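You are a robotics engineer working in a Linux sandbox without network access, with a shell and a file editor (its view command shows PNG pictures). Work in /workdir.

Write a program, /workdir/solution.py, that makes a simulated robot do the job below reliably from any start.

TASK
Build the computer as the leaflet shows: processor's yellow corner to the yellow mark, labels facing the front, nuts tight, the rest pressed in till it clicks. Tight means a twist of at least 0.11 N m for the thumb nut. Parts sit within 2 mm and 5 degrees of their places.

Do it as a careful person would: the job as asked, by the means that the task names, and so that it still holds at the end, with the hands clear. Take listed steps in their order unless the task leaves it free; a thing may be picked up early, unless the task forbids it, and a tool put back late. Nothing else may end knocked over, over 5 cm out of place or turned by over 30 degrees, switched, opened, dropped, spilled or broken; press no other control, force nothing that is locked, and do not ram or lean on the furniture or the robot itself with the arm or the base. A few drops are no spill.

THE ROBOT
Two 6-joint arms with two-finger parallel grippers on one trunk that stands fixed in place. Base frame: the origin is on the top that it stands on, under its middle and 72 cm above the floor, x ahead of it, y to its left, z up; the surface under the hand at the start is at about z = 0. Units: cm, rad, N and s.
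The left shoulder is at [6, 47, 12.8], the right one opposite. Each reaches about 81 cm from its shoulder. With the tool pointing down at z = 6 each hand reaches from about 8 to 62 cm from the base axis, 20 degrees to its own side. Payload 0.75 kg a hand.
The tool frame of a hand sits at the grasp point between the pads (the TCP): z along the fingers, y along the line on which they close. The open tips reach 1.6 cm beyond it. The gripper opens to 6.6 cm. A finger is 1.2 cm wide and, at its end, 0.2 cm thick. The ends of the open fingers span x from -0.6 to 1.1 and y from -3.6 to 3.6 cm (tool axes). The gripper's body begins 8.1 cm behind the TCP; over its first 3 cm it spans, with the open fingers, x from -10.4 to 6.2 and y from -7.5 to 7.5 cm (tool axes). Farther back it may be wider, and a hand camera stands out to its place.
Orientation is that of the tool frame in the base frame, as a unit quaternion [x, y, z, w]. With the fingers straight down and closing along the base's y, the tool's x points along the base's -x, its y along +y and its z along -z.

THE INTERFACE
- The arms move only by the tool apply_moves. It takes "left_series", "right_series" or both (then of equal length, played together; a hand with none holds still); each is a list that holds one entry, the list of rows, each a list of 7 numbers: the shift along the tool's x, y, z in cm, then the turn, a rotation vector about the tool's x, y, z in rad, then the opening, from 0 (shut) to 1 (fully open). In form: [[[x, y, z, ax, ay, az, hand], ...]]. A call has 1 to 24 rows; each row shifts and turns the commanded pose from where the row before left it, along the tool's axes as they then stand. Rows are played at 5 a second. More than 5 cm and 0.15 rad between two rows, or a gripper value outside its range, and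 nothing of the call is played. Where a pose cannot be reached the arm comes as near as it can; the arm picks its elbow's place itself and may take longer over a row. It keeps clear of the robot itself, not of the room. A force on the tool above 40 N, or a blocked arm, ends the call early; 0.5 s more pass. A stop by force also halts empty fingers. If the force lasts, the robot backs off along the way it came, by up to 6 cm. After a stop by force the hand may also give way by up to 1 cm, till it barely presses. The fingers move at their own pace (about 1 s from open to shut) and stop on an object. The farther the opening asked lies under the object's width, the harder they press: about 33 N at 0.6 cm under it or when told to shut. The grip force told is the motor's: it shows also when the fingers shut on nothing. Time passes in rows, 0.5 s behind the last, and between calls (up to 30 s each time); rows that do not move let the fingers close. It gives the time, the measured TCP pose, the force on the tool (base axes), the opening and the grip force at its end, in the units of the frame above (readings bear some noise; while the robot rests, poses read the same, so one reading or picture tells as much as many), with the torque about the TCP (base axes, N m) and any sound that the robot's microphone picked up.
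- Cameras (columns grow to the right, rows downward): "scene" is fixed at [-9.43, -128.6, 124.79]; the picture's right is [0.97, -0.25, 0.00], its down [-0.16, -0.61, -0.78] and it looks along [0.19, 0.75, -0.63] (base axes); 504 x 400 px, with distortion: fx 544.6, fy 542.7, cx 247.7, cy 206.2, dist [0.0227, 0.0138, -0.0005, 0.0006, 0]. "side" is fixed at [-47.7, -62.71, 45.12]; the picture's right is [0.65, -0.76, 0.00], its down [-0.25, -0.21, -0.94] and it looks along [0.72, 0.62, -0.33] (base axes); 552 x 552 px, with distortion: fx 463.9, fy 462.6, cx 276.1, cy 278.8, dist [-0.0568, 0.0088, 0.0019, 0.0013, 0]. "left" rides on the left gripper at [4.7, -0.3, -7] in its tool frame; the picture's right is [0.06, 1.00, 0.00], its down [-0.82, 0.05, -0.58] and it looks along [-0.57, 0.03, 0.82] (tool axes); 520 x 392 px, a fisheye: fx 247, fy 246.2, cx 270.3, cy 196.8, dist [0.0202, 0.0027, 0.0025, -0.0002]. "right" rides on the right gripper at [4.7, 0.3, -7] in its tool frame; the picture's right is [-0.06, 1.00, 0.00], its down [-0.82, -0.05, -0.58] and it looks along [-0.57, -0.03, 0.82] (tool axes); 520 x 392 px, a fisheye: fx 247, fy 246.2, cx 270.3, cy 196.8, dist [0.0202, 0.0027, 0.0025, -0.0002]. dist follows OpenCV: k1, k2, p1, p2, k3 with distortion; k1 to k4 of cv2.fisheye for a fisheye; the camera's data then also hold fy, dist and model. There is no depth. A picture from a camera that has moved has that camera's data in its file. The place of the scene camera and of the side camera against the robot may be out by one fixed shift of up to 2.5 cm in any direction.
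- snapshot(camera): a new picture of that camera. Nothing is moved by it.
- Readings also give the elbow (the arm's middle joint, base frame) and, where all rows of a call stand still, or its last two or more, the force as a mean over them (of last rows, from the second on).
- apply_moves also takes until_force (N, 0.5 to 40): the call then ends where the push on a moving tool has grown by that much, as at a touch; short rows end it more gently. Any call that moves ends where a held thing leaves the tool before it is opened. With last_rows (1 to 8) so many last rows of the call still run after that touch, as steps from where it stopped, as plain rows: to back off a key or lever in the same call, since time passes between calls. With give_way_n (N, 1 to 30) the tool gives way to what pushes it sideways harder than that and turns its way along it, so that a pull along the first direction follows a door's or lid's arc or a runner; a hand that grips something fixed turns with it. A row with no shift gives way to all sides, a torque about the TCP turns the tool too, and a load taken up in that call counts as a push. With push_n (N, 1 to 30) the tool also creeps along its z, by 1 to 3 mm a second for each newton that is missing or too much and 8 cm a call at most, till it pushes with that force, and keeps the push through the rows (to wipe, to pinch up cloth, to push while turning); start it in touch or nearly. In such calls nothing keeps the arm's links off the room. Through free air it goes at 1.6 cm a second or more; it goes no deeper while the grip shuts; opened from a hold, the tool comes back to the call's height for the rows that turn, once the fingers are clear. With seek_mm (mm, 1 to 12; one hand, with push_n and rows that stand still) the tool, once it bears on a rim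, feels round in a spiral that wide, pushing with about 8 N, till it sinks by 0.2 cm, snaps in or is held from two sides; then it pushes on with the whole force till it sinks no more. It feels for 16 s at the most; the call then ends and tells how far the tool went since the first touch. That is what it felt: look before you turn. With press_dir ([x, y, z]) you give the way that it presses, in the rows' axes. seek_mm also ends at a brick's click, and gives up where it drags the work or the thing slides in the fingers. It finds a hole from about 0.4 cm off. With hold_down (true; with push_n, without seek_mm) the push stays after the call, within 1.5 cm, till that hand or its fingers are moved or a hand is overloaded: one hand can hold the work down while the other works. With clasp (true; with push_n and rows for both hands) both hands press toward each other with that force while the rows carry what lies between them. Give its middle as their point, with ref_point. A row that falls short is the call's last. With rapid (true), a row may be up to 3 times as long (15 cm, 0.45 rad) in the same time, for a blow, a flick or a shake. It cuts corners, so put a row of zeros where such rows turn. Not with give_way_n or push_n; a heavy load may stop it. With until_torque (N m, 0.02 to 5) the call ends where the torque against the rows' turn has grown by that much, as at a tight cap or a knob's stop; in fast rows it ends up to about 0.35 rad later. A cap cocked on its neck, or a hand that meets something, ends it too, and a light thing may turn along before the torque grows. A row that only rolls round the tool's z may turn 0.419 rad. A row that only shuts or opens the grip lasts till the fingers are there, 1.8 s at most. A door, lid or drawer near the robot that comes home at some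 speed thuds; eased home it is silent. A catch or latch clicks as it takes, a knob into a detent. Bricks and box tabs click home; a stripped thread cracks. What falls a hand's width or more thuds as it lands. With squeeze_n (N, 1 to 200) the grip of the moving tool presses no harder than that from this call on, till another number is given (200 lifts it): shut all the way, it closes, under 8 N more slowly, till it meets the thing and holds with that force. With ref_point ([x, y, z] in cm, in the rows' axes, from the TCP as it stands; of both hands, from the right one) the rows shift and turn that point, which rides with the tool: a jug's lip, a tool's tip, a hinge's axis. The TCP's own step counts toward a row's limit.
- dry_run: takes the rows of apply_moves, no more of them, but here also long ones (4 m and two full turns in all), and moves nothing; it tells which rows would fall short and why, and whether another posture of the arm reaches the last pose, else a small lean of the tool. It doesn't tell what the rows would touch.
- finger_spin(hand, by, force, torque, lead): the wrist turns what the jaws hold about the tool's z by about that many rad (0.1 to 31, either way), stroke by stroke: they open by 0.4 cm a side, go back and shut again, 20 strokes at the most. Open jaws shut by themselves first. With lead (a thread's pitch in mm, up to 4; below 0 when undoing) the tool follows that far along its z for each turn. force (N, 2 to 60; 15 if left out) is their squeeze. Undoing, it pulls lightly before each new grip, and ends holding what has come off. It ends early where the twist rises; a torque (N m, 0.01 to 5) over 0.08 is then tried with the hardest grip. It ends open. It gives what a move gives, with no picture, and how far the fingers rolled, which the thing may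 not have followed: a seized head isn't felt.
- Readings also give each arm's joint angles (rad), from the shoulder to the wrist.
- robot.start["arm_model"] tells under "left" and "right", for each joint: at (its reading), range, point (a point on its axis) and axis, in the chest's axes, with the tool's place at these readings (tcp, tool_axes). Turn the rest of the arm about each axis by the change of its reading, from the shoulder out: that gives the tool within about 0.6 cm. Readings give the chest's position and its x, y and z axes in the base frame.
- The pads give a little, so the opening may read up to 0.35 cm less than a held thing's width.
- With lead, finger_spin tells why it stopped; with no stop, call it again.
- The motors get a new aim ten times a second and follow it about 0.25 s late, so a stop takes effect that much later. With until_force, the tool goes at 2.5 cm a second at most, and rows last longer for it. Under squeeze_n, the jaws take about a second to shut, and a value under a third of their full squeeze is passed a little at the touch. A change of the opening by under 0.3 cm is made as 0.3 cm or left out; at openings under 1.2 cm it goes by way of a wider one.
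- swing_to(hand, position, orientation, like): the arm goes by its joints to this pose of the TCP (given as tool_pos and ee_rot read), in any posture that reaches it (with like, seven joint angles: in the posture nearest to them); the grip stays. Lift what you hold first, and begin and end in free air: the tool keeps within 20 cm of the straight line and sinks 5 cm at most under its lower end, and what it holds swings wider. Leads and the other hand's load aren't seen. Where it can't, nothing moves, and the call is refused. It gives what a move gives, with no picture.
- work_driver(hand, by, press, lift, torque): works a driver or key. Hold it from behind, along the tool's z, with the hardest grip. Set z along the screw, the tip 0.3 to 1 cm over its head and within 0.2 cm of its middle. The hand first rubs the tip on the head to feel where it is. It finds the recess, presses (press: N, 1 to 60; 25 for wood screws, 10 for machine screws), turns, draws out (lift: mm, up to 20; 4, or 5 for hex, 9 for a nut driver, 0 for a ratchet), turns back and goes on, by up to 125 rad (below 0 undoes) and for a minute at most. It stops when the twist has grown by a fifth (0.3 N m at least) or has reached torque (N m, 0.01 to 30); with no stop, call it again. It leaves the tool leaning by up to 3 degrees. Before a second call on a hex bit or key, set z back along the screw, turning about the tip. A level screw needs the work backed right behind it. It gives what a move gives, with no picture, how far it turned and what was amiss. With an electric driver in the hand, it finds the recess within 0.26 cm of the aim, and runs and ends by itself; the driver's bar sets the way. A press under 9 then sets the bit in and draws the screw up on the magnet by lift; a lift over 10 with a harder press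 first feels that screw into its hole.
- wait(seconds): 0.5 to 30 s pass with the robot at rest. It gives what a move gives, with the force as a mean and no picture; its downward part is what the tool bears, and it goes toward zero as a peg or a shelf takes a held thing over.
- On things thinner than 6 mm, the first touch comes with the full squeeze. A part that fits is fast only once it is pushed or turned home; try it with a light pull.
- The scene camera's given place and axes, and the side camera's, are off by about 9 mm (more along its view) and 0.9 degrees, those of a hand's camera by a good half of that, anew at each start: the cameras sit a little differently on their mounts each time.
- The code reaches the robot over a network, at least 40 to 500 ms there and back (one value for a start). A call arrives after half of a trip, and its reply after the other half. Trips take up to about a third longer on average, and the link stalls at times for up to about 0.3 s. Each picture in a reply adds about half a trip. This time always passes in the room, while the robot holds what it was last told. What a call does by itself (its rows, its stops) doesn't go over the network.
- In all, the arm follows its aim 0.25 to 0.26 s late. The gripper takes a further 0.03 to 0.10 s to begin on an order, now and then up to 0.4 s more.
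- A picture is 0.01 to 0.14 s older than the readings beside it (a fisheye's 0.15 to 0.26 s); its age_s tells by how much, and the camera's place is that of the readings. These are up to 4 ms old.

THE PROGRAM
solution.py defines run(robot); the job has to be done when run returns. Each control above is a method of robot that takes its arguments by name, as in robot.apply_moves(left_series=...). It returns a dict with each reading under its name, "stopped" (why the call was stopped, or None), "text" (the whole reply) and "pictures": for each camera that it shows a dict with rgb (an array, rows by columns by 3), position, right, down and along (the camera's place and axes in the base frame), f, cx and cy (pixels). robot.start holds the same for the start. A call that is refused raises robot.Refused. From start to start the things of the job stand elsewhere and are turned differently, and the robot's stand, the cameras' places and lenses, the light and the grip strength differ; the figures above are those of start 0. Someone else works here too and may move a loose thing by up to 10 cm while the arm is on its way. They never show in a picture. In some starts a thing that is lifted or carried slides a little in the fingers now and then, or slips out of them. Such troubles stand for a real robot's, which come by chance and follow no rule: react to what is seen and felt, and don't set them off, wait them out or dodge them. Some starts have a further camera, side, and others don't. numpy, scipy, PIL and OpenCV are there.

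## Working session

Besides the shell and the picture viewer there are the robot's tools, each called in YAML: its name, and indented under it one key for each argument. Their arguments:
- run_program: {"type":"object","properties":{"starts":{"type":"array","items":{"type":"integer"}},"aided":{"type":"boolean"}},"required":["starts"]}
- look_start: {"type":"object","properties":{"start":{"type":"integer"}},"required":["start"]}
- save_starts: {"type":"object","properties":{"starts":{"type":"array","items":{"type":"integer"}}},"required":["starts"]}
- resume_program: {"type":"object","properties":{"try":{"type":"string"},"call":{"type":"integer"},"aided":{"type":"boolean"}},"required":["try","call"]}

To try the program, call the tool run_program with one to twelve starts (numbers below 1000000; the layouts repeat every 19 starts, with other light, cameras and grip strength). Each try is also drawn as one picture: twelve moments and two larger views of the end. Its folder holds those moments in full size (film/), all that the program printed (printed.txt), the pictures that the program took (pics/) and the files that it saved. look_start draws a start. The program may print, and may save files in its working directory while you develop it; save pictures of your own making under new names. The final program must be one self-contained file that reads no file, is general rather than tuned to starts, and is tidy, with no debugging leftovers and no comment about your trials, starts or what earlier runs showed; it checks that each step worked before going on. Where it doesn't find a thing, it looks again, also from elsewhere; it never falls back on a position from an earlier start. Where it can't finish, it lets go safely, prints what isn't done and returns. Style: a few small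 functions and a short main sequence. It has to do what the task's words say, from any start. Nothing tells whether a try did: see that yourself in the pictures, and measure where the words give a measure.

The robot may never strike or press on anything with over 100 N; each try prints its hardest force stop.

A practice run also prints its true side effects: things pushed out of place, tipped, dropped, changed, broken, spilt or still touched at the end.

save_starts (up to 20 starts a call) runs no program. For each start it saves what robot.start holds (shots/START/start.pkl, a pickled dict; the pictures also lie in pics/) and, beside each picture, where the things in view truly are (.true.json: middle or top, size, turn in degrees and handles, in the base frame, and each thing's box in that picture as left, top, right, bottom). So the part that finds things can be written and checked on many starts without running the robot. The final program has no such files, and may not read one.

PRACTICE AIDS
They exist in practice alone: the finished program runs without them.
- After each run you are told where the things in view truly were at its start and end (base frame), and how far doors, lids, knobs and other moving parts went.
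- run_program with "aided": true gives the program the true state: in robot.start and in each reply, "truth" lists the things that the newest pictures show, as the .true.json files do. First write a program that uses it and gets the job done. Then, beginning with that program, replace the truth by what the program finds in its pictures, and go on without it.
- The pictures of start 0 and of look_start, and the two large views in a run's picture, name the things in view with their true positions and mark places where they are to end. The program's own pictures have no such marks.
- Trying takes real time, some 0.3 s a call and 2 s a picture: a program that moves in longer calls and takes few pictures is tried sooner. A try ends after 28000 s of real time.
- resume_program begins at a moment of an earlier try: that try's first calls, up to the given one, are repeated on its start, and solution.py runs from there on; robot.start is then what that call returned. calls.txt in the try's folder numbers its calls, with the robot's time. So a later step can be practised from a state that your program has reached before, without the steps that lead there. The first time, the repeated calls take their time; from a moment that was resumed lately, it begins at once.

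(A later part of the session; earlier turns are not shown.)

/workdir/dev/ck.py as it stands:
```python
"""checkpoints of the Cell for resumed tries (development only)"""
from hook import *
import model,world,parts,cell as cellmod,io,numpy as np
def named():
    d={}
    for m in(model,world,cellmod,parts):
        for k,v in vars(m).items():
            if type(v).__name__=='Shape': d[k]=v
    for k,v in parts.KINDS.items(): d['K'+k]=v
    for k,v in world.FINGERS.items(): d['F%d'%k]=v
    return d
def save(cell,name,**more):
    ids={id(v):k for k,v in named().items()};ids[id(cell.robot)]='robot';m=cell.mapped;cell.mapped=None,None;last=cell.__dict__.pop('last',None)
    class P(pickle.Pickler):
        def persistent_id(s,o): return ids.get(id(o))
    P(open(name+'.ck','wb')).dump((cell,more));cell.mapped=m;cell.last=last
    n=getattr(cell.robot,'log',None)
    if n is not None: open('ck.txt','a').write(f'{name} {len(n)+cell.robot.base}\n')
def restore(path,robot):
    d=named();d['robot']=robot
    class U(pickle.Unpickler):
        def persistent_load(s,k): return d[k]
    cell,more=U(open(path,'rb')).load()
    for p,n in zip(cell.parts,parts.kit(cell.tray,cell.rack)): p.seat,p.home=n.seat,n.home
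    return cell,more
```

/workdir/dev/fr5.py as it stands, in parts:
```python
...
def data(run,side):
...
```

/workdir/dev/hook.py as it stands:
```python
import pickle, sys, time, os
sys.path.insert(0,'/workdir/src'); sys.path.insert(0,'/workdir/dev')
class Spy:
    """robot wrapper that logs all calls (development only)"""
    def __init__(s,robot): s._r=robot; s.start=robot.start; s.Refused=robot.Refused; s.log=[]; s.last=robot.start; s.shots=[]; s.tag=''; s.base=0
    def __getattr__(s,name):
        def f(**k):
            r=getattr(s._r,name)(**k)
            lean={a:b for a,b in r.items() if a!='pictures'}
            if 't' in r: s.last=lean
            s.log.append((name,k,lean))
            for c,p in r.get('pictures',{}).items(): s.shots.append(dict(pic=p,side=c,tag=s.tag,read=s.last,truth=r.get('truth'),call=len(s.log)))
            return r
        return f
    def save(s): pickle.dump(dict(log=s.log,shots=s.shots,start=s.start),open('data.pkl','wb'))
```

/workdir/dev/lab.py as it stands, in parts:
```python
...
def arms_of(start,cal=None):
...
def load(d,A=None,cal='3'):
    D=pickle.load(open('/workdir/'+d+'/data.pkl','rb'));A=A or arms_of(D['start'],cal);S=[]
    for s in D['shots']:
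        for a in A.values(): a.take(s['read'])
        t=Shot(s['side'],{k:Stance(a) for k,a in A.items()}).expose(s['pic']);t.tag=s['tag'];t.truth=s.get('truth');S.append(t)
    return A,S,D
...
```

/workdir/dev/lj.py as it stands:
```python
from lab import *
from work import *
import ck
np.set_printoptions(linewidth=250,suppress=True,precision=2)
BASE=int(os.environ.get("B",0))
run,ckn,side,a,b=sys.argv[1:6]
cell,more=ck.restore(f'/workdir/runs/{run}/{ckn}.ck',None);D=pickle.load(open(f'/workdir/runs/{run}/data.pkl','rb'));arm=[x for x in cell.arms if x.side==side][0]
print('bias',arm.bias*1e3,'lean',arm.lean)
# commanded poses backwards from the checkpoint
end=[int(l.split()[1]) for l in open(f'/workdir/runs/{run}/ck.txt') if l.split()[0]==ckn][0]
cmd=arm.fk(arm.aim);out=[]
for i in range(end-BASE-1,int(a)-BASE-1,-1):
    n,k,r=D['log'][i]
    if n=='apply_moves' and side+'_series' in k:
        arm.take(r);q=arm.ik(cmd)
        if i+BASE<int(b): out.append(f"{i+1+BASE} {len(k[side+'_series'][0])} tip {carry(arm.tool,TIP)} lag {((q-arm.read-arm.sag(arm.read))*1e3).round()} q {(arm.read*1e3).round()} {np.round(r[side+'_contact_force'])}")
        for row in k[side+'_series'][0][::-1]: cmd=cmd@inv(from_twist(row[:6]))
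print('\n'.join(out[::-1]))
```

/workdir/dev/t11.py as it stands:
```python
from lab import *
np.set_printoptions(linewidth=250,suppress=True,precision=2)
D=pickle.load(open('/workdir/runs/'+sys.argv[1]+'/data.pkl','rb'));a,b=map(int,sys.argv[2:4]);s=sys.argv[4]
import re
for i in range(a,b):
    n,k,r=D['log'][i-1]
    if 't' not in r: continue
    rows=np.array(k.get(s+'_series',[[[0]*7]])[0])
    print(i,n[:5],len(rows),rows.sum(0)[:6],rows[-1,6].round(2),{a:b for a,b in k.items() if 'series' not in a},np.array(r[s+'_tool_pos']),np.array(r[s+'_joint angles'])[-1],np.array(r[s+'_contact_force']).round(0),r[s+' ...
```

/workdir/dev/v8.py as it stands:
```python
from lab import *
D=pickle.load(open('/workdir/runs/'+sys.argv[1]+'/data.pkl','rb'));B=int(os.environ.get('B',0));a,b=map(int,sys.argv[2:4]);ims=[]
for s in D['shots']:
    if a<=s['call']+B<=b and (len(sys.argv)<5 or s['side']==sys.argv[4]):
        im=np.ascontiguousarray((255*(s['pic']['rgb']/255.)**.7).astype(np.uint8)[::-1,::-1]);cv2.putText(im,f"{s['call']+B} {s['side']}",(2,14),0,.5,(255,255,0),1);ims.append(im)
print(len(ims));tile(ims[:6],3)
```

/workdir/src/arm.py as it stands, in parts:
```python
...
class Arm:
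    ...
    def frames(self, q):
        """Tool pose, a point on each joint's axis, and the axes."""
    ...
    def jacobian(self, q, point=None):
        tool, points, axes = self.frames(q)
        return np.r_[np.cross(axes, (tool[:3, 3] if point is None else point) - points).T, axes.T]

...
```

```bash
cd /workdir/dev; cat > fr7.py <<'EOF'
from lab import *
np.set_printoptions(linewidth=250,suppress=True,precision=2)
for run in sys.argv[1:]:
  D=pickle.load(open(f'/workdir/runs/{run}/data.pkl','rb'));A=arms_of(D['start'],None)
  for side in('left','right'):
    arm=A[side];d=np.load(f'/workdir/tmp/fr_{run}_{side}.npy');q,aim=d[:,4:10],d[:,10:16]
    W=np.array([np.r_[D['log'][int(i)-1][2][side+'_contact_force'],D['log'][int(i)-1][2][side+'_wrist_torque']] for i in d[:,0]])
    ok=np.flatnonzero((d[1:,2]==0)&(d[1:,1]>0)&(np.abs(np.diff(q,axis=0)).max(1)<.03)&np.isfinite(aim[1:]+aim[:-1]).all(1))
    dl,dW=np.diff(aim-q,axis=0)[ok],np.diff(W,axis=0)[ok]
    for name in('full','tcp','tcp3','wrist3'):
        M=[]
        for i,l in zip(ok,dl):
            J=arm.jacobian(q[i+1],arm.frames(q[i+1])[1][3] if name=='wrist3' else None);J[:3]/=100
            if name=='full': P=np.linalg.inv(J.T)[:3]
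            elif name=='tcp': P=np.linalg.pinv(J[:3].T)
            else: P=np.c_[np.linalg.inv(J[:3,:3].T),np.zeros((3,3))]
            M.append(-P*l)
        M=np.array(M).reshape(-1,6);y=dW[:,:3].ravel();w=np.ones(len(y))
        for _ in range(6): K=np.linalg.lstsq(M*w[:,None],y*w,rcond=None)[0];r=y-M@K;sd=1.48*np.median(np.abs(r));w=1/np.sqrt(1+(r/2/sd)**2)
        print(run,side,name,K.round(),1.48*np.median(np.abs(r.reshape(-1,3)),0),'of',1.48*np.median(np.abs(dW[:,:3]),0))
EOF
python fr7.py 038_start3 038_start5
```

```text
038_start3 left full [ 53. 149. 167.  28. -87. -14.] [3.56 4.96 2.56] of [6.29 8.14 4.14]
038_start3 left tcp [ 43. 162. 528.  49. 301.   0.] [3.81 5.36 3.21] of [6.29 8.14 4.14]
038_start3 left tcp3 [ 46. 129. 198.   0.   0.   0.] [4.16 5.33 4.35] of [6.29 8.14 4.14]
038_start3 left wrist3 [ 43. 151. 149.   0.   0.   0.] [3.76 5.42 2.59] of [6.29 8.14 4.14]
038_start3 right full [  39.  128.   92.  -50. -144.    6.] [4.54 6.8  3.4 ] of [6.36 9.47 4.  ]
038_start3 right tcp [ 57. 160. 472. 104. 299.   0.] [4.86 7.   3.58] of [6.36 9.47 4.  ]
038_start3 right tcp3 [ 34. 123. 118.   0.   0.   0.] [4.94 7.5  4.27] of [6.36 9.47 4.  ]
038_start3 right wrist3 [ 42. 132.  52.   0.   0.   0.] [4.84 7.94 3.28] of [6.36 9.47 4.  ]
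038_start5 left full [ 52. 159. 161.   9. -82. -14.] [3.17 3.99 2.14] of [5.62 7.25 4.  ]
038_start5 left tcp [ 46. 161. 478.  86. 276.   0.] [3.48 4.68 2.94] of [5.62 7.25 4.  ]
038_start5 left tcp3 [ 33. 136. 200.   0.   0.   0.] [3.41 4.39 3.67] of [5.62 7.25 4.  ]
038_start5 left wrist3 [ 41. 162. 149.   0.   0.   0.] [3.24 4.21 1.86] of [5.62 7.25 4.  ]
038_start5 right full [ 112.  139.  126.  101. -136.  -43.] [3.89 4.77 3.1 ] of [5.62 7.4  4.29]
038_start5 right tcp [102. 158. 479. 125. 296.  -0.] [3.93 5.   3.44] of [5.62 7.4  4.29]
038_start5 right tcp3 [ 80. 146. 149.   0.   0.   0.] [4.35 5.34 4.64] of [5.62 7.4  4.29]
038_start5 right wrist3 [ 69. 143.  95.   0.   0.   0.] [4.42 5.28 2.66] of [5.62 7.4  4.29]
```

```bash
cd /workdir/dev; python lj.py 038_start5 trouble4 right 900 925 | cut -c1-170; python v8.py 038_start5 886 935
```

```text
bias [ 7.31 -0.77 -9.86  4.2  20.16  1.49] lean [ 0.17  1.   -1.   -1.    1.    0.25]
901 16 tip [37.97 -0.08  9.99] lag [10.  3.  2. -0.  9.  3.] q [ 992.  911.  499.  -42. 1676. 1473.] [2. 3. 3.]
902 3 tip [38.03 -0.02  9.86] lag [ 8. -8. -3.  1. 17.  4.] q [ 992.  913.  502.  -44. 1670. 1473.] [12. 17.  4.]
905 3 tip [38.01 -0.02 10.03] lag [ 7. -8. -3.  1. 16.  4.] q [ 992.  910.  500.  -43. 1671. 1474.] [ 8. 11.  2.]
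906 11 tip [38.58 -0.04 10.07] lag [ 8. -7. -5. -0. 16. -4.] q [  991.   909.   502.   -42.  1672. -2846.] [-0.  0. -2.]
907 4 tip [38.29  0.08  8.33] lag [ 10. -19.   7.   1.   8.  -3.] q [  996.   879.   617.   -40.  1586. -2846.] [ 4.  6. -2.]
908 2 tip [38.26 -0.04  7.91] lag [ 7.  7. -6.  2. 14.  1.] q [  996.   879.   632.   -42.  1578. -2854.] [-14. -20.  -4.]
909 3 tip [38.33  0.01  7.92] lag [ 8. -5.  1.  1. 13.  3.] q [  995.   881.   628.   -42.  1577. -2855.] [6. 9. 2.]
910 1 tip [38.33  0.    7.92] lag [ 8. -4. -0.  1. 14.  5.] q [  995.   880.   629.   -42.  1576. -2855.] [ -7. -12.  -3.]
911 3 tip [38.35  0.01  6.62] lag [  7. -31.  25.   5.  -1.   2.] q [  996.   883.   666.   -44.  1540. -2846.] [16. 24.  1.]
912 2 tip [38.25 -0.05  6.59] lag [  7. -25.   9.   7.  12.  -2.] q [  996.   865.   701.   -42.  1516. -2850.] [16. 25.  2.]
913 3 tip [38.18 -0.07  6.28] lag [  7. -18.   0.   4.  20.  -0.] q [  996.   864.   715.   -40.  1506. -2849.] [16. 24.  2.]
914 2 tip [38.18 -0.08  6.29] lag [  7. -16.  -4.   5.  25.   1.] q [  996.   863.   715.   -40.  1506. -2849.] [15. 21. -0.]
915 15 tip [37.73 -0.35  6.31] lag [  8. -18.   1.   2.  -2.   6.] q [ 995.  866.  710.  -38. 1533. 2844.] [-18. -27.  -5.]
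916 2 tip [37.73 -0.33  6.31] lag [  8. -23.  15.   5.   7.  -1.] q [ 995.  870.  702.  -37. 1538. 2845.] [5. 8. 0.]
917 3 tip [37.72 -0.33  6.08] lag [  8. -14.  -1.   3.  23.   1.] q [ 995.  865.  719.  -36. 1524. 2845.] [12. 19.  2.]
918 15 tip [37.76 -0.58  6.15] lag [  7. -14.   0.   3.  13.  -6.] q [  995.   864.   718.   -35.  1533. -2844.] [-2. -2. -4.]
919 2 tip [38.02 -0.18  6.39] lag [  9.   4. -17.  -3.  17.  -1.] q [  995.   863.   712.   -34.  1517. -2851.] [ -8. -12.  -4.]
920 2 tip [38.48  0.18  7.21] lag [10.  2.  5. -2. 11.  6.] q [  995.   874.   665.   -41.  1534. -2852.] [-13. -20.  -4.]
921 2 tip [38.46  0.17  7.2 ] lag [ 11. -28.  32.   1.  -0.   8.] q [  995.   877.   660.   -42.  1539. -2852.] [11. 16.  2.]
922 2 tip [38.28  0.08  7.05] lag [  9. -23.   4.   7.  16.   3.] q [  997.   868.   681.   -42.  1529. -2849.] [16. 25.  1.]
923 3 tip [38.21  0.    6.69] lag [  8. -22.   4.   5.  16.  -0.] q [  997.   871.   687.   -42.  1527. -2847.] [15. 23.  2.]
924 4 tip [38.06 -0.1  10.41] lag [  8.  13. -19.   2.  23.   2.] q [  997.   880.   545.   -39.  1658. -2848.] [-14. -22.  -5.]
7
```

```bash
cd /workdir/dev; python t11.py 038_start3 611 619 right; python t11.py 038_start5 2876 2887 left; python - <<'EOF'
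import pickle
D=pickle.load(open('/workdir/runs/038_start3/data.pkl','rb'))
for i in (611,612): print(D['log'][i-1][2]['text'][:900])
EOF
```

```text
611 apply 15 [0.   0.   0.   0.   0.   5.71] 0.0 {'until_torque': 0.08} [38.22  0.49  7.78] 1.489 [-2. -4.  0.] -0.09 1.68 stopped in row 12 (right hand): the torque grew by the amount asked; the commanded pose is now the measured one
612 apply 3 [ 0.03  0.04 -5.47 -0.03  0.   -0.  ] 0.0 {} [37.89  0.47 12.13] 1.47 [-5. -7. -2.] -0.03 0.0 stopped in row 3 (right hand): the held thing left the tool; the commanded pose is now the measured one
613 apply 3 [ 0.06  0.1  -0.75 -0.01  0.   -0.  ] 0.41 {} [37.92  0.48 12.45] 1.47 [ -7. -10.  -4.] 0.01 2.71 
614 apply 11 [ 0.    0.    0.    0.    0.   -4.32] 0.41 {} [37.91  0.48 12.57] -2.847 [4. 6. 2.] -0.01 2.71 
615 apply 7 [-0.24  0.24  0.32 -0.01 -0.   -0.01] 0.41 {} [37.9  0.2 12.8] -2.859 [-10. -16.  -3.] 0.01 2.71 
616 apply 6 [-0.02 -0.05  4.8  -0.01 -0.01  0.  ] 0.41 {} [38.17  0.48  8.21] -2.852 [0. 0. 5.] 0.04 2.71 
617 apply 2 [-0.14 -0.04  0.19  0.   -0.01  0.  ] 0.41 {} [38.08  0.4   7.9 ] -2.85 [1. 2. 5.] -0.02 2.71 
618 apply 3 [ 0.14 -0.01 -0.58  0.    0.01 -0.  ] 0.0 {'squeeze_n': 200} [38.04  0.41  7.86] -2.85 [-6. -9.  0.] 0.02 1.66 
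2876 apply 3 [-0.16  0.06  0.53 -0.   -0.01 -0.  ] 0.0 {'squeeze_n': 22} [32.49  9.14  7.81] 2.852 [-1.  2.  1.] 0.01 1.68 
2877 apply 2 [-0.33  0.16  1.29 -0.01 -0.02  0.  ] 0.0 {} [32.49  9.14  7.8 ] 2.852 [ 1. -1. 14.] 0.02 1.68 
2878 apply 15 [0.   0.   0.   0.   0.   5.72] 0.0 {'until_torque': 0.08} [32.47  9.14  7.55] -1.777 [-2.  3. -0.] -0.07 1.68 stopped in row 13 (left hand): the torque grew by the amount asked; the commanded pose is now the measured one
2879 apply 2 [-0.04 -0.   -0.25 -0.01  0.01 -0.01] 0.0 {} [32.47  9.14  7.55] -1.765 [-1.  2. -1.] -0.09 1.68 
2880 apply 3 [ 0.06  0.18 -0.62 -0.01  0.   -0.  ] 0.41 {} [32.47  9.1   7.62] -1.751 [-0.  0. -6.] 0.0 2.66 
2881 apply 12 [ 0.    0.    0.    0.    0.   -4.61] 0.41 {} [32.57  9.01  7.77] 2.855 [ 6. -8. -3.] 0.02 2.66 
2882 apply 2 [-0.43 -0.17 -0.79 -0.01  0.01 -0.02] 0.41 {} [32.54  9.28  8.58] 2.868 [  8. -12.  -3.] -0.06 2.66 
2883 apply 2 [-0.15  0.1   1.17 -0.01 -0.02  0.02] 0.41 {} [32.5   9.33  8.53] 2.854 [ 0. -3.  3.] 0.0 2.66 
2884 apply 2 [ 0.07 -0.09 -0.76  0.01  0.02 -0.03] 0.41 {} [32.54  9.38  8.52] 2.875 [ 4. -7. -1.] 0.0 2.66 
2885 apply 3 [ 0.23 -0.02 -0.59  0.01  0.02 -0.  ] 0.41 {'squeeze_n': 200} [32.65  9.38  8.68] 2.875 [ 1.  0. -6.] 0.03 2.66 
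2886 apply 4 [ 0.27 -0.35 -4.76  0.01  0.02 -0.02] 0.41 {} [32.8   9.35 13.12] 2.901 [ 2. -3. -7.] 0.04 2.66 
t: 1288.2
left_tool_pos: [26.93, 39.94, 23.99]
left_ee_rot: [0.444, 0.896, 0.007, 0.006]
left_contact_force: [0.4, 0.2, -0.2]
left_wrist_torque: [-0.02, 0.02, -0.01]
left_grip_width: 6.59
left_grip_force: 0.0
left_joint angles: [0.335, -0.466, 0.0, 1.981, -0.012, 1.613, -0.588]
left_elbow: [-1.71, 49.7, 42.3]
right_tool_pos: [38.22, 0.49, 7.78]
right_ee_rot: [0.252, 0.968, 0.012, 0.013]
right_contact_force: [-2.1, -4.4, 0.4]
right_wrist_torque: [-0.14, 0.2, -0.09]
right_grip_width: 1.68
right_grip_force: 19.7
right_joint angles: [0.981, 0.869, 0.0, 0.696, -0.016, 1.545, 1.489]
right_elbow: [20.88, -24.82, 27.59]
right joints allow a turn about the tool's z of: [1.571, -4.538]
chest position: [0.01, -0.0, 12.8]
chest axes: [[1.0, 0.0, 0.0], [0.0, 1.0, 0.0], [0.0, 0.0, 1.0]]
stopped in row 12 (right hand): the torque grew by the amount asked; the commanded pose is now the measured one
t: 1290.0
left_tool_pos: [26.93, 39.94, 23.99]
left_ee_rot: [0.444, 0.896, 0.007, 0.006]
left_contact_force: [-0.3, 0.2, 0.6]
left_wrist_torque: [-0.01, 0.04, -0.02]
left_grip_width: 6.59
left_grip_force: 0.1
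left_joint angles: [0.335, -0.466, 0.0, 1.981, -0.012, 1.613, -0.588]
left_elbow: [-1.71, 49.7, 42.3]
right_tool_pos: [37.89, 0.47, 12.13]
right_ee_rot: [0.243, 0.97, 0.018, 0.012]
right_contact_force: [-5.4, -7.0, -1.7]
right_wrist_torque: [0.0, -0.11, -0.03]
right_grip_width: 0.0
right_grip_force: 8.2
right_joint angles: [0.983, 0.862, 0.0, 0.565, -0.01, 1.672, 1.47]
right_elbow: [20.8, -24.79, 27.79]
right joints allow a turn about the tool's z of: [1.571, -4.538]
chest position: [0.01, -0.0, 12.8]
chest axes: [[1.0, 0.0, 0.0], [0.0, 1.0, 0.0], [0.0, 0.0, 1.0]]
stopped in row 3 (right hand): the held thing left the tool; the commanded pose is now the measured one
```

```bash
cd /workdir; ls; wc -l dev/*.py dev/src/* 2>/dev/null | tail -80
```

```text
dev
exp.py
mont.py
pics
runs
shots
solution.py
src
start0
summ.py
tmp
   16 dev/an.py
   39 dev/base0.py
    8 dev/build.py
   27 dev/c1.py
   12 dev/c2.py
   18 dev/cam0.py
   25 dev/ck.py
   24 dev/cm.py
   34 dev/collect.py
  183 dev/e.py
   35 dev/ex.py
   40 dev/fake.py
   31 dev/fitk.py
   25 dev/fr.py
    5 dev/fr2.py
   11 dev/fr3.py
   18 dev/fr4.py
   21 dev/fr5.py
   16 dev/fr6.py
   20 dev/fr7.py
   18 dev/g1.py
   14 dev/g10.py
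   24 dev/g11.py
   10 dev/g12.py
   19 dev/g13.py
   16 dev/g14.py
   18 dev/g2.py
   19 dev/g3.py
   20 dev/g4.py
   41 dev/g5.py
   31 dev/g6.py
   34 dev/g7.py
   12 dev/g8.py
    9 dev/g9.py
   15 dev/hook.py
   14 dev/kin0.py
  103 dev/lab.py
    9 dev/lg.py
   18 dev/lj.py
    7 dev/o2.py
   33 dev/ortho.py
   57 dev/sfm.py
    8 dev/st.py
    4 dev/sub.py
   26 dev/t1.py
    8 dev/t10.py
    9 dev/t11.py
   10 dev/t2.py
   11 dev/t3.py
   21 dev/t4.py
   10 dev/t5.py
   13 dev/t6.py
   15 dev/t7.py
   10 dev/t8.py
   17 dev/t9.py
   11 dev/texts.py
   16 dev/v1.py
    5 dev/v2.py
    5 dev/v3.py
   10 dev/v5.py
    8 dev/v6.py
   10 dev/v7.py
    6 dev/v8.py
    9 dev/v9.py
 1391 total
```

```bash
cd /workdir; wc -l src/*; cat src/arm.py
```

```text
      0 src/__pycache__
    202 src/arm.py
    155 src/cell.py
    235 src/finder.py
     87 src/geo.py
     14 src/head.txt
     55 src/model.py
     78 src/parts.py
    126 src/plan.py
    126 src/search.py
    119 src/solid.py
     57 src/space.py
     85 src/survey.py
    154 src/vision.py
    423 src/work.py
     93 src/world.py
   2009 total
from geo import *


# ---------------------------------------------------------------- the arms

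JOINT_LOW = np.array([-3.0, -1.75, 0.45, -2.9, 0.25, -2.95])
JOINT_HIGH = np.array([3.0, 1.18, 2.9, 2.9, 2.12, 2.95])
STIFFNESS = np.array([200.0, 280.0, 300.0, 30.0, 60.0, 20.0])   # N m / rad
FRICTION = np.array([4.0, 14.0, 9.0, 2.0, 3.0, 4.0]) * 1e-3     # rad by which a moving joint trails its aim
ELBOW_KINK, FULL_WIDTH = 0.196, 6.6


class Trouble(Exception):
    """A step did not work out."""


class Lens:
    """A hand's fisheye camera."""

    def __init__(self, picture):
        self.focus, self.scale, self.centre = picture["f"], (picture["f"], picture["fy"]), (picture["cx"], picture["cy"])
        self.bend, self.size = [*picture["dist"][::-1], 1], np.array(picture["rgb"].shape[1::-1])

    def project(self, points):
        off = np.hypot(points[..., :1], points[..., 1:2]) + 1e-9
        angle = np.arctan2(off, points[..., 2:])
        return (points[..., :2] * (angle * np.polyval(self.bend, angle ** 2) / off) * self.scale + self.centre).astype(np.float32)

    def rays(self, pixels):
        flat = (pixels - self.centre) / self.scale
        off = angle = np.linalg.norm(flat, axis=-1, keepdims=True) + 1e-9
        for _ in range(5):
            angle = off / np.polyval(self.bend, angle ** 2)
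        return np.concatenate([flat * np.sin(angle) / off, np.cos(angle)], -1)

    def inside(self, pixels, margin=3):
        lit = np.linalg.norm(pixels - self.centre, axis=-1) < 1.06 * self.focus - margin
        return lit & np.all((pixels > margin) & (pixels < self.size - 1 - margin), -1)


class Arm:
    """One arm. Its joints are the readings plus offsets that the hand's camera calibrates."""

    def __init__(self, robot, side):
        self.robot, self.side = robot, side
        model = robot.start["arm_model"][side]
        points = np.array(model["point"] + [model["tcp"]]) + robot.start["chest position"]
        self.root = points[1]
        self.links = [np.linalg.norm(points[a] - points[b]) for a, b in ((1, 3), (3, 5), (5, 7))]
        self.offset, self.footing, self.mount_error = Guess(0.035), Guess(0.5, 0.5, 0.2, 1e-6, 1e-6, 1e-6), Guess(0.3, 0.012)
        self.lean, self.opening, self.gain, self.pressing = np.zeros(6), 1.0, np.ones(3, np.float32), 0
        self.clicked = self.lost = False
        self.take(robot.start)
        self.aim, self.bias, self.trim = self.read + self.sag(self.read), np.zeros(6), np.eye(4)
        camera = robot.start["pictures"][side]
        axes = Rotation.from_matrix(np.array([camera[k] for k in ("right", "down", "along")]).T).as_matrix()
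        self.mount, self.lens, self.load = inv(self.tool) @ pose(axes, camera["position"]), Lens(camera), None

    def take(self, reply):
        self.reply = reply
        tool = pose(Rotation.from_quat(reply[self.side + "_ee_rot"]).as_matrix(), reply[self.side + "_tool_pos"])
        self.read = self.ik(shift(*self.footing.value[:3]) @ tool)
        self.width = reply[self.side + "_grip_width"]

    @property
    def shoulder(self):
        return self.root + self.footing.value[:3]

    @property
    def joints(self):
        return self.read + self.offset.value

    @property
    def tool(self):
        return self.fk(self.joints)

    def frames(self, q):
        """Tool pose, a point on each joint's axis, and the axes."""
        base = rot(2, q[..., 0])
        upper = base @ rot(1, q[..., 1] - np.pi / 2 + ELBOW_KINK)
        fore = base @ rot(1, q[..., 1] + q[..., 2] - np.pi / 2)
        rolled = fore @ rot(0, q[..., 3])
        hand = rolled @ rot(1, q[..., 4]) @ rot(0, q[..., 5]) @ rot(1, np.pi / 2)
        elbow = self.shoulder + self.links[0] * upper[..., 0]
        wrist = elbow + self.links[1] * fore[..., 0]
        shoulder = np.broadcast_to(self.shoulder, elbow.shape)
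        return (pose(hand, wrist + self.links[2] * hand[..., 2]),
                np.stack([shoulder, shoulder, elbow, wrist, wrist, wrist], -2),
                np.stack([base[..., 2], base[..., 1], base[..., 1], fore[..., 0], rolled[..., 1], hand[..., 2]], -2))

    def fk(self, q):
        return self.frames(q)[0]

    def jacobian(self, q, point=None):
        tool, points, axes = self.frames(q)
        return np.r_[np.cross(axes, (tool[:3, 3] if point is None else point) - points).T, axes.T]

    def ik(self, tool):
        """Joints for tool poses (nan where out of reach), with the elbow up and the wrist not flipped."""
        upper, fore, hand = self.links
        wrist = tool[..., :3, 3] - hand * tool[..., :3, 2] - self.shoulder
        reach, flat = np.linalg.norm(wrist, axis=-1), np.hypot(wrist[..., 0], wrist[..., 1])
        with np.errstate(invalid="ignore"):
            bend = np.arccos((reach ** 2 - upper ** 2 - fore ** 2) / (2 * upper * fore))
        rise = np.arctan2(wrist[..., 2], flat) + np.arctan2(fore * np.sin(bend), upper + fore * np.cos(bend))
        swing = np.arctan2(wrist[..., 1], wrist[..., 0])
        rest = np.swapaxes(rot(2, swing) @ rot(1, bend - rise), -1, -2) @ tool[..., :3, :3] @ rot(1, -np.pi / 2)
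        return np.stack([swing, np.pi / 2 - ELBOW_KINK - rise, bend + ELBOW_KINK,
                         np.arctan2(rest[..., 1, 0], -rest[..., 2, 0]), np.arccos(np.clip(rest[..., 0, 0], -1, 1)),
                         np.arctan2(rest[..., 0, 1], rest[..., 0, 2])], -1)

    def reaches(self, q):
        read = q - self.offset.value
        return np.all((read > JOINT_LOW) & (read < JOINT_HIGH), -1)

    def sag(self, q):
        points = self.frames(q)[1]
        out = np.linalg.norm((points[3] - points[[0, 2]])[:, :2], axis=1)
        return np.array([0, -4.0e-4 * out[0], -2.0e-4 * out[1], 0, 0, 0])

    def rows(self, aims):
        rows = []
        for a, b in itertools.pairwise(aims):
            for count in itertools.count(1):
                poses = self.fk(np.linspace(a, b, count + 1))
                steps = np.array([to_twist(m) for m in inv(poses[:-1]) @ poses[1:]])
                if np.linalg.norm(steps[:, :3], axis=1).max() < 4.5 and np.linalg.norm(steps[:, 3:], axis=1).max() < 0.145:
                    break
            rows += [[float(v) for v in step] + [float(self.opening)] for step in steps]
        return rows

    def play(self, rows, **options):
        for i in range(0, len(rows), 24):
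            self.take(self.robot.apply_moves(**{self.side + "_series": [rows[i:i + 24]]}, **options))
            self.clicked |= any(line.startswith("heard") and ("snap" in line or "click" in line) for line in self.reply["text"].splitlines())
            self.lost |= "left the tool" in (self.reply["stopped"] or "")
            if self.reply["stopped"] or "is now the measured" in self.reply["text"]:
                self.aim = self.read
                return False
        return True

    def follow(self, path, push=None):
        """Takes the joints along path, leading each by what gravity and friction hold back.

        Where the tool may touch something, push is the force (N) that it is to exert.
        """
        if not np.all(np.isfinite(path)):
            raise Trouble(f"the {self.side} arm cannot reach that far")
        q, lean, aims = self.read, self.lean, [self.aim]
        extra = 0 if push is None else self.jacobian(path[-1])[:3].T @ push / 100 / STIFFNESS
        for goal in np.asarray(path) - self.offset.value:
            way = np.sign(goal - q)
            lean = lean + way * np.clip(0.9 - lean * way, 0, None) * np.clip(np.abs(goal - q) / 1.2e-3 - 0.25, 0, 1)
            q = goal
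            aims.append(q + self.sag(q) + self.bias + lean * FRICTION + extra)
        self.aim, self.pressing = aims[-1], 0
        played = self.play(self.rows(aims + aims[-1:]))
        lag = self.aim - self.read - self.sag(self.read) - self.bias - extra
        self.lean = np.clip(lag / FRICTION, -1, 1)
        if played and push is None:
            self.bias = self.bias + lag - self.lean * FRICTION
        return played

    def press(self, force, **options):
        """Presses straight down with a force (N), which takes the commanded pose along."""
        before = self.tool
        if self.play(self.rows([self.aim] * 9), push_n=force, press_dir=(-before[2, :3]).tolist(), **options):
            gone = (self.tool - before)[:3, 3] * (1 if options else Z) - (force - self.pressing) / 28 * Z
            self.aim, self.pressing = self.aim + np.linalg.solve(self.jacobian(self.aim), np.r_[gone, 0, 0, 0]), force

    def roll(self, angle, step=0.4, rest=0, **options):
        """Turns the last joint alone to an angle and rests for some rows; tells whether it got there."""
        count = int(abs(angle - self.aim[5]) / step) + 1
        row, self.aim = [0.0] * 5 + [float(angle - self.aim[5]) / count, float(self.opening)], np.r_[self.aim[:5], angle]
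        return self.play([row] * count + [[0.0] * 6 + row[6:]] * rest, **options)

    def twist(self):
        """The torque (N m) that the tool exerts about its own axis."""
        return -np.dot(self.reply[self.side + "_wrist_torque"], self.tool[:3, 2])

    def grip(self, width, **options):
        """Moves the fingers, with the aim eased so that the arm does not creep meanwhile."""
        aims = [self.aim, self.aim - 0.7 * self.lean * FRICTION]
        rows, self.aim, self.lean = self.rows(aims), aims[1], 0.3 * self.lean
        self.opening = min(width / FULL_WIDTH, 1.0)
        self.play(rows + self.rows([self.aim] * 3), **options)

    def straight(self, goal, step=2.5, start=None):
        """Joints along the straight way to a tool pose."""
        start = self.tool if start is None else start
        far, angle = apart(start, goal)
        twist = to_twist(inv(start) @ goal)
        return self.ik(np.array([start @ from_twist(twist * part) for part in np.linspace(0, 1, int(max(far / step, angle / 8)) + 2)[1:]]))

    def line(self, goal, step=2.5, push=None):
        return self.follow(self.straight(goal, step), push)

    def swept(self, a, b, step=3.5):
        """Joints along an even turn of all joints."""
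        coarse = self.fk(np.linspace(a, b, 6))[:, :3, 3]
        count = max(5 * np.linalg.norm(np.diff(coarse, axis=0), axis=1).max() / step, np.abs(b - a).max() / 0.12)
        return np.linspace(a, b, int(count) + 2)[1:]wc: src/__pycache__: Is a directory
```

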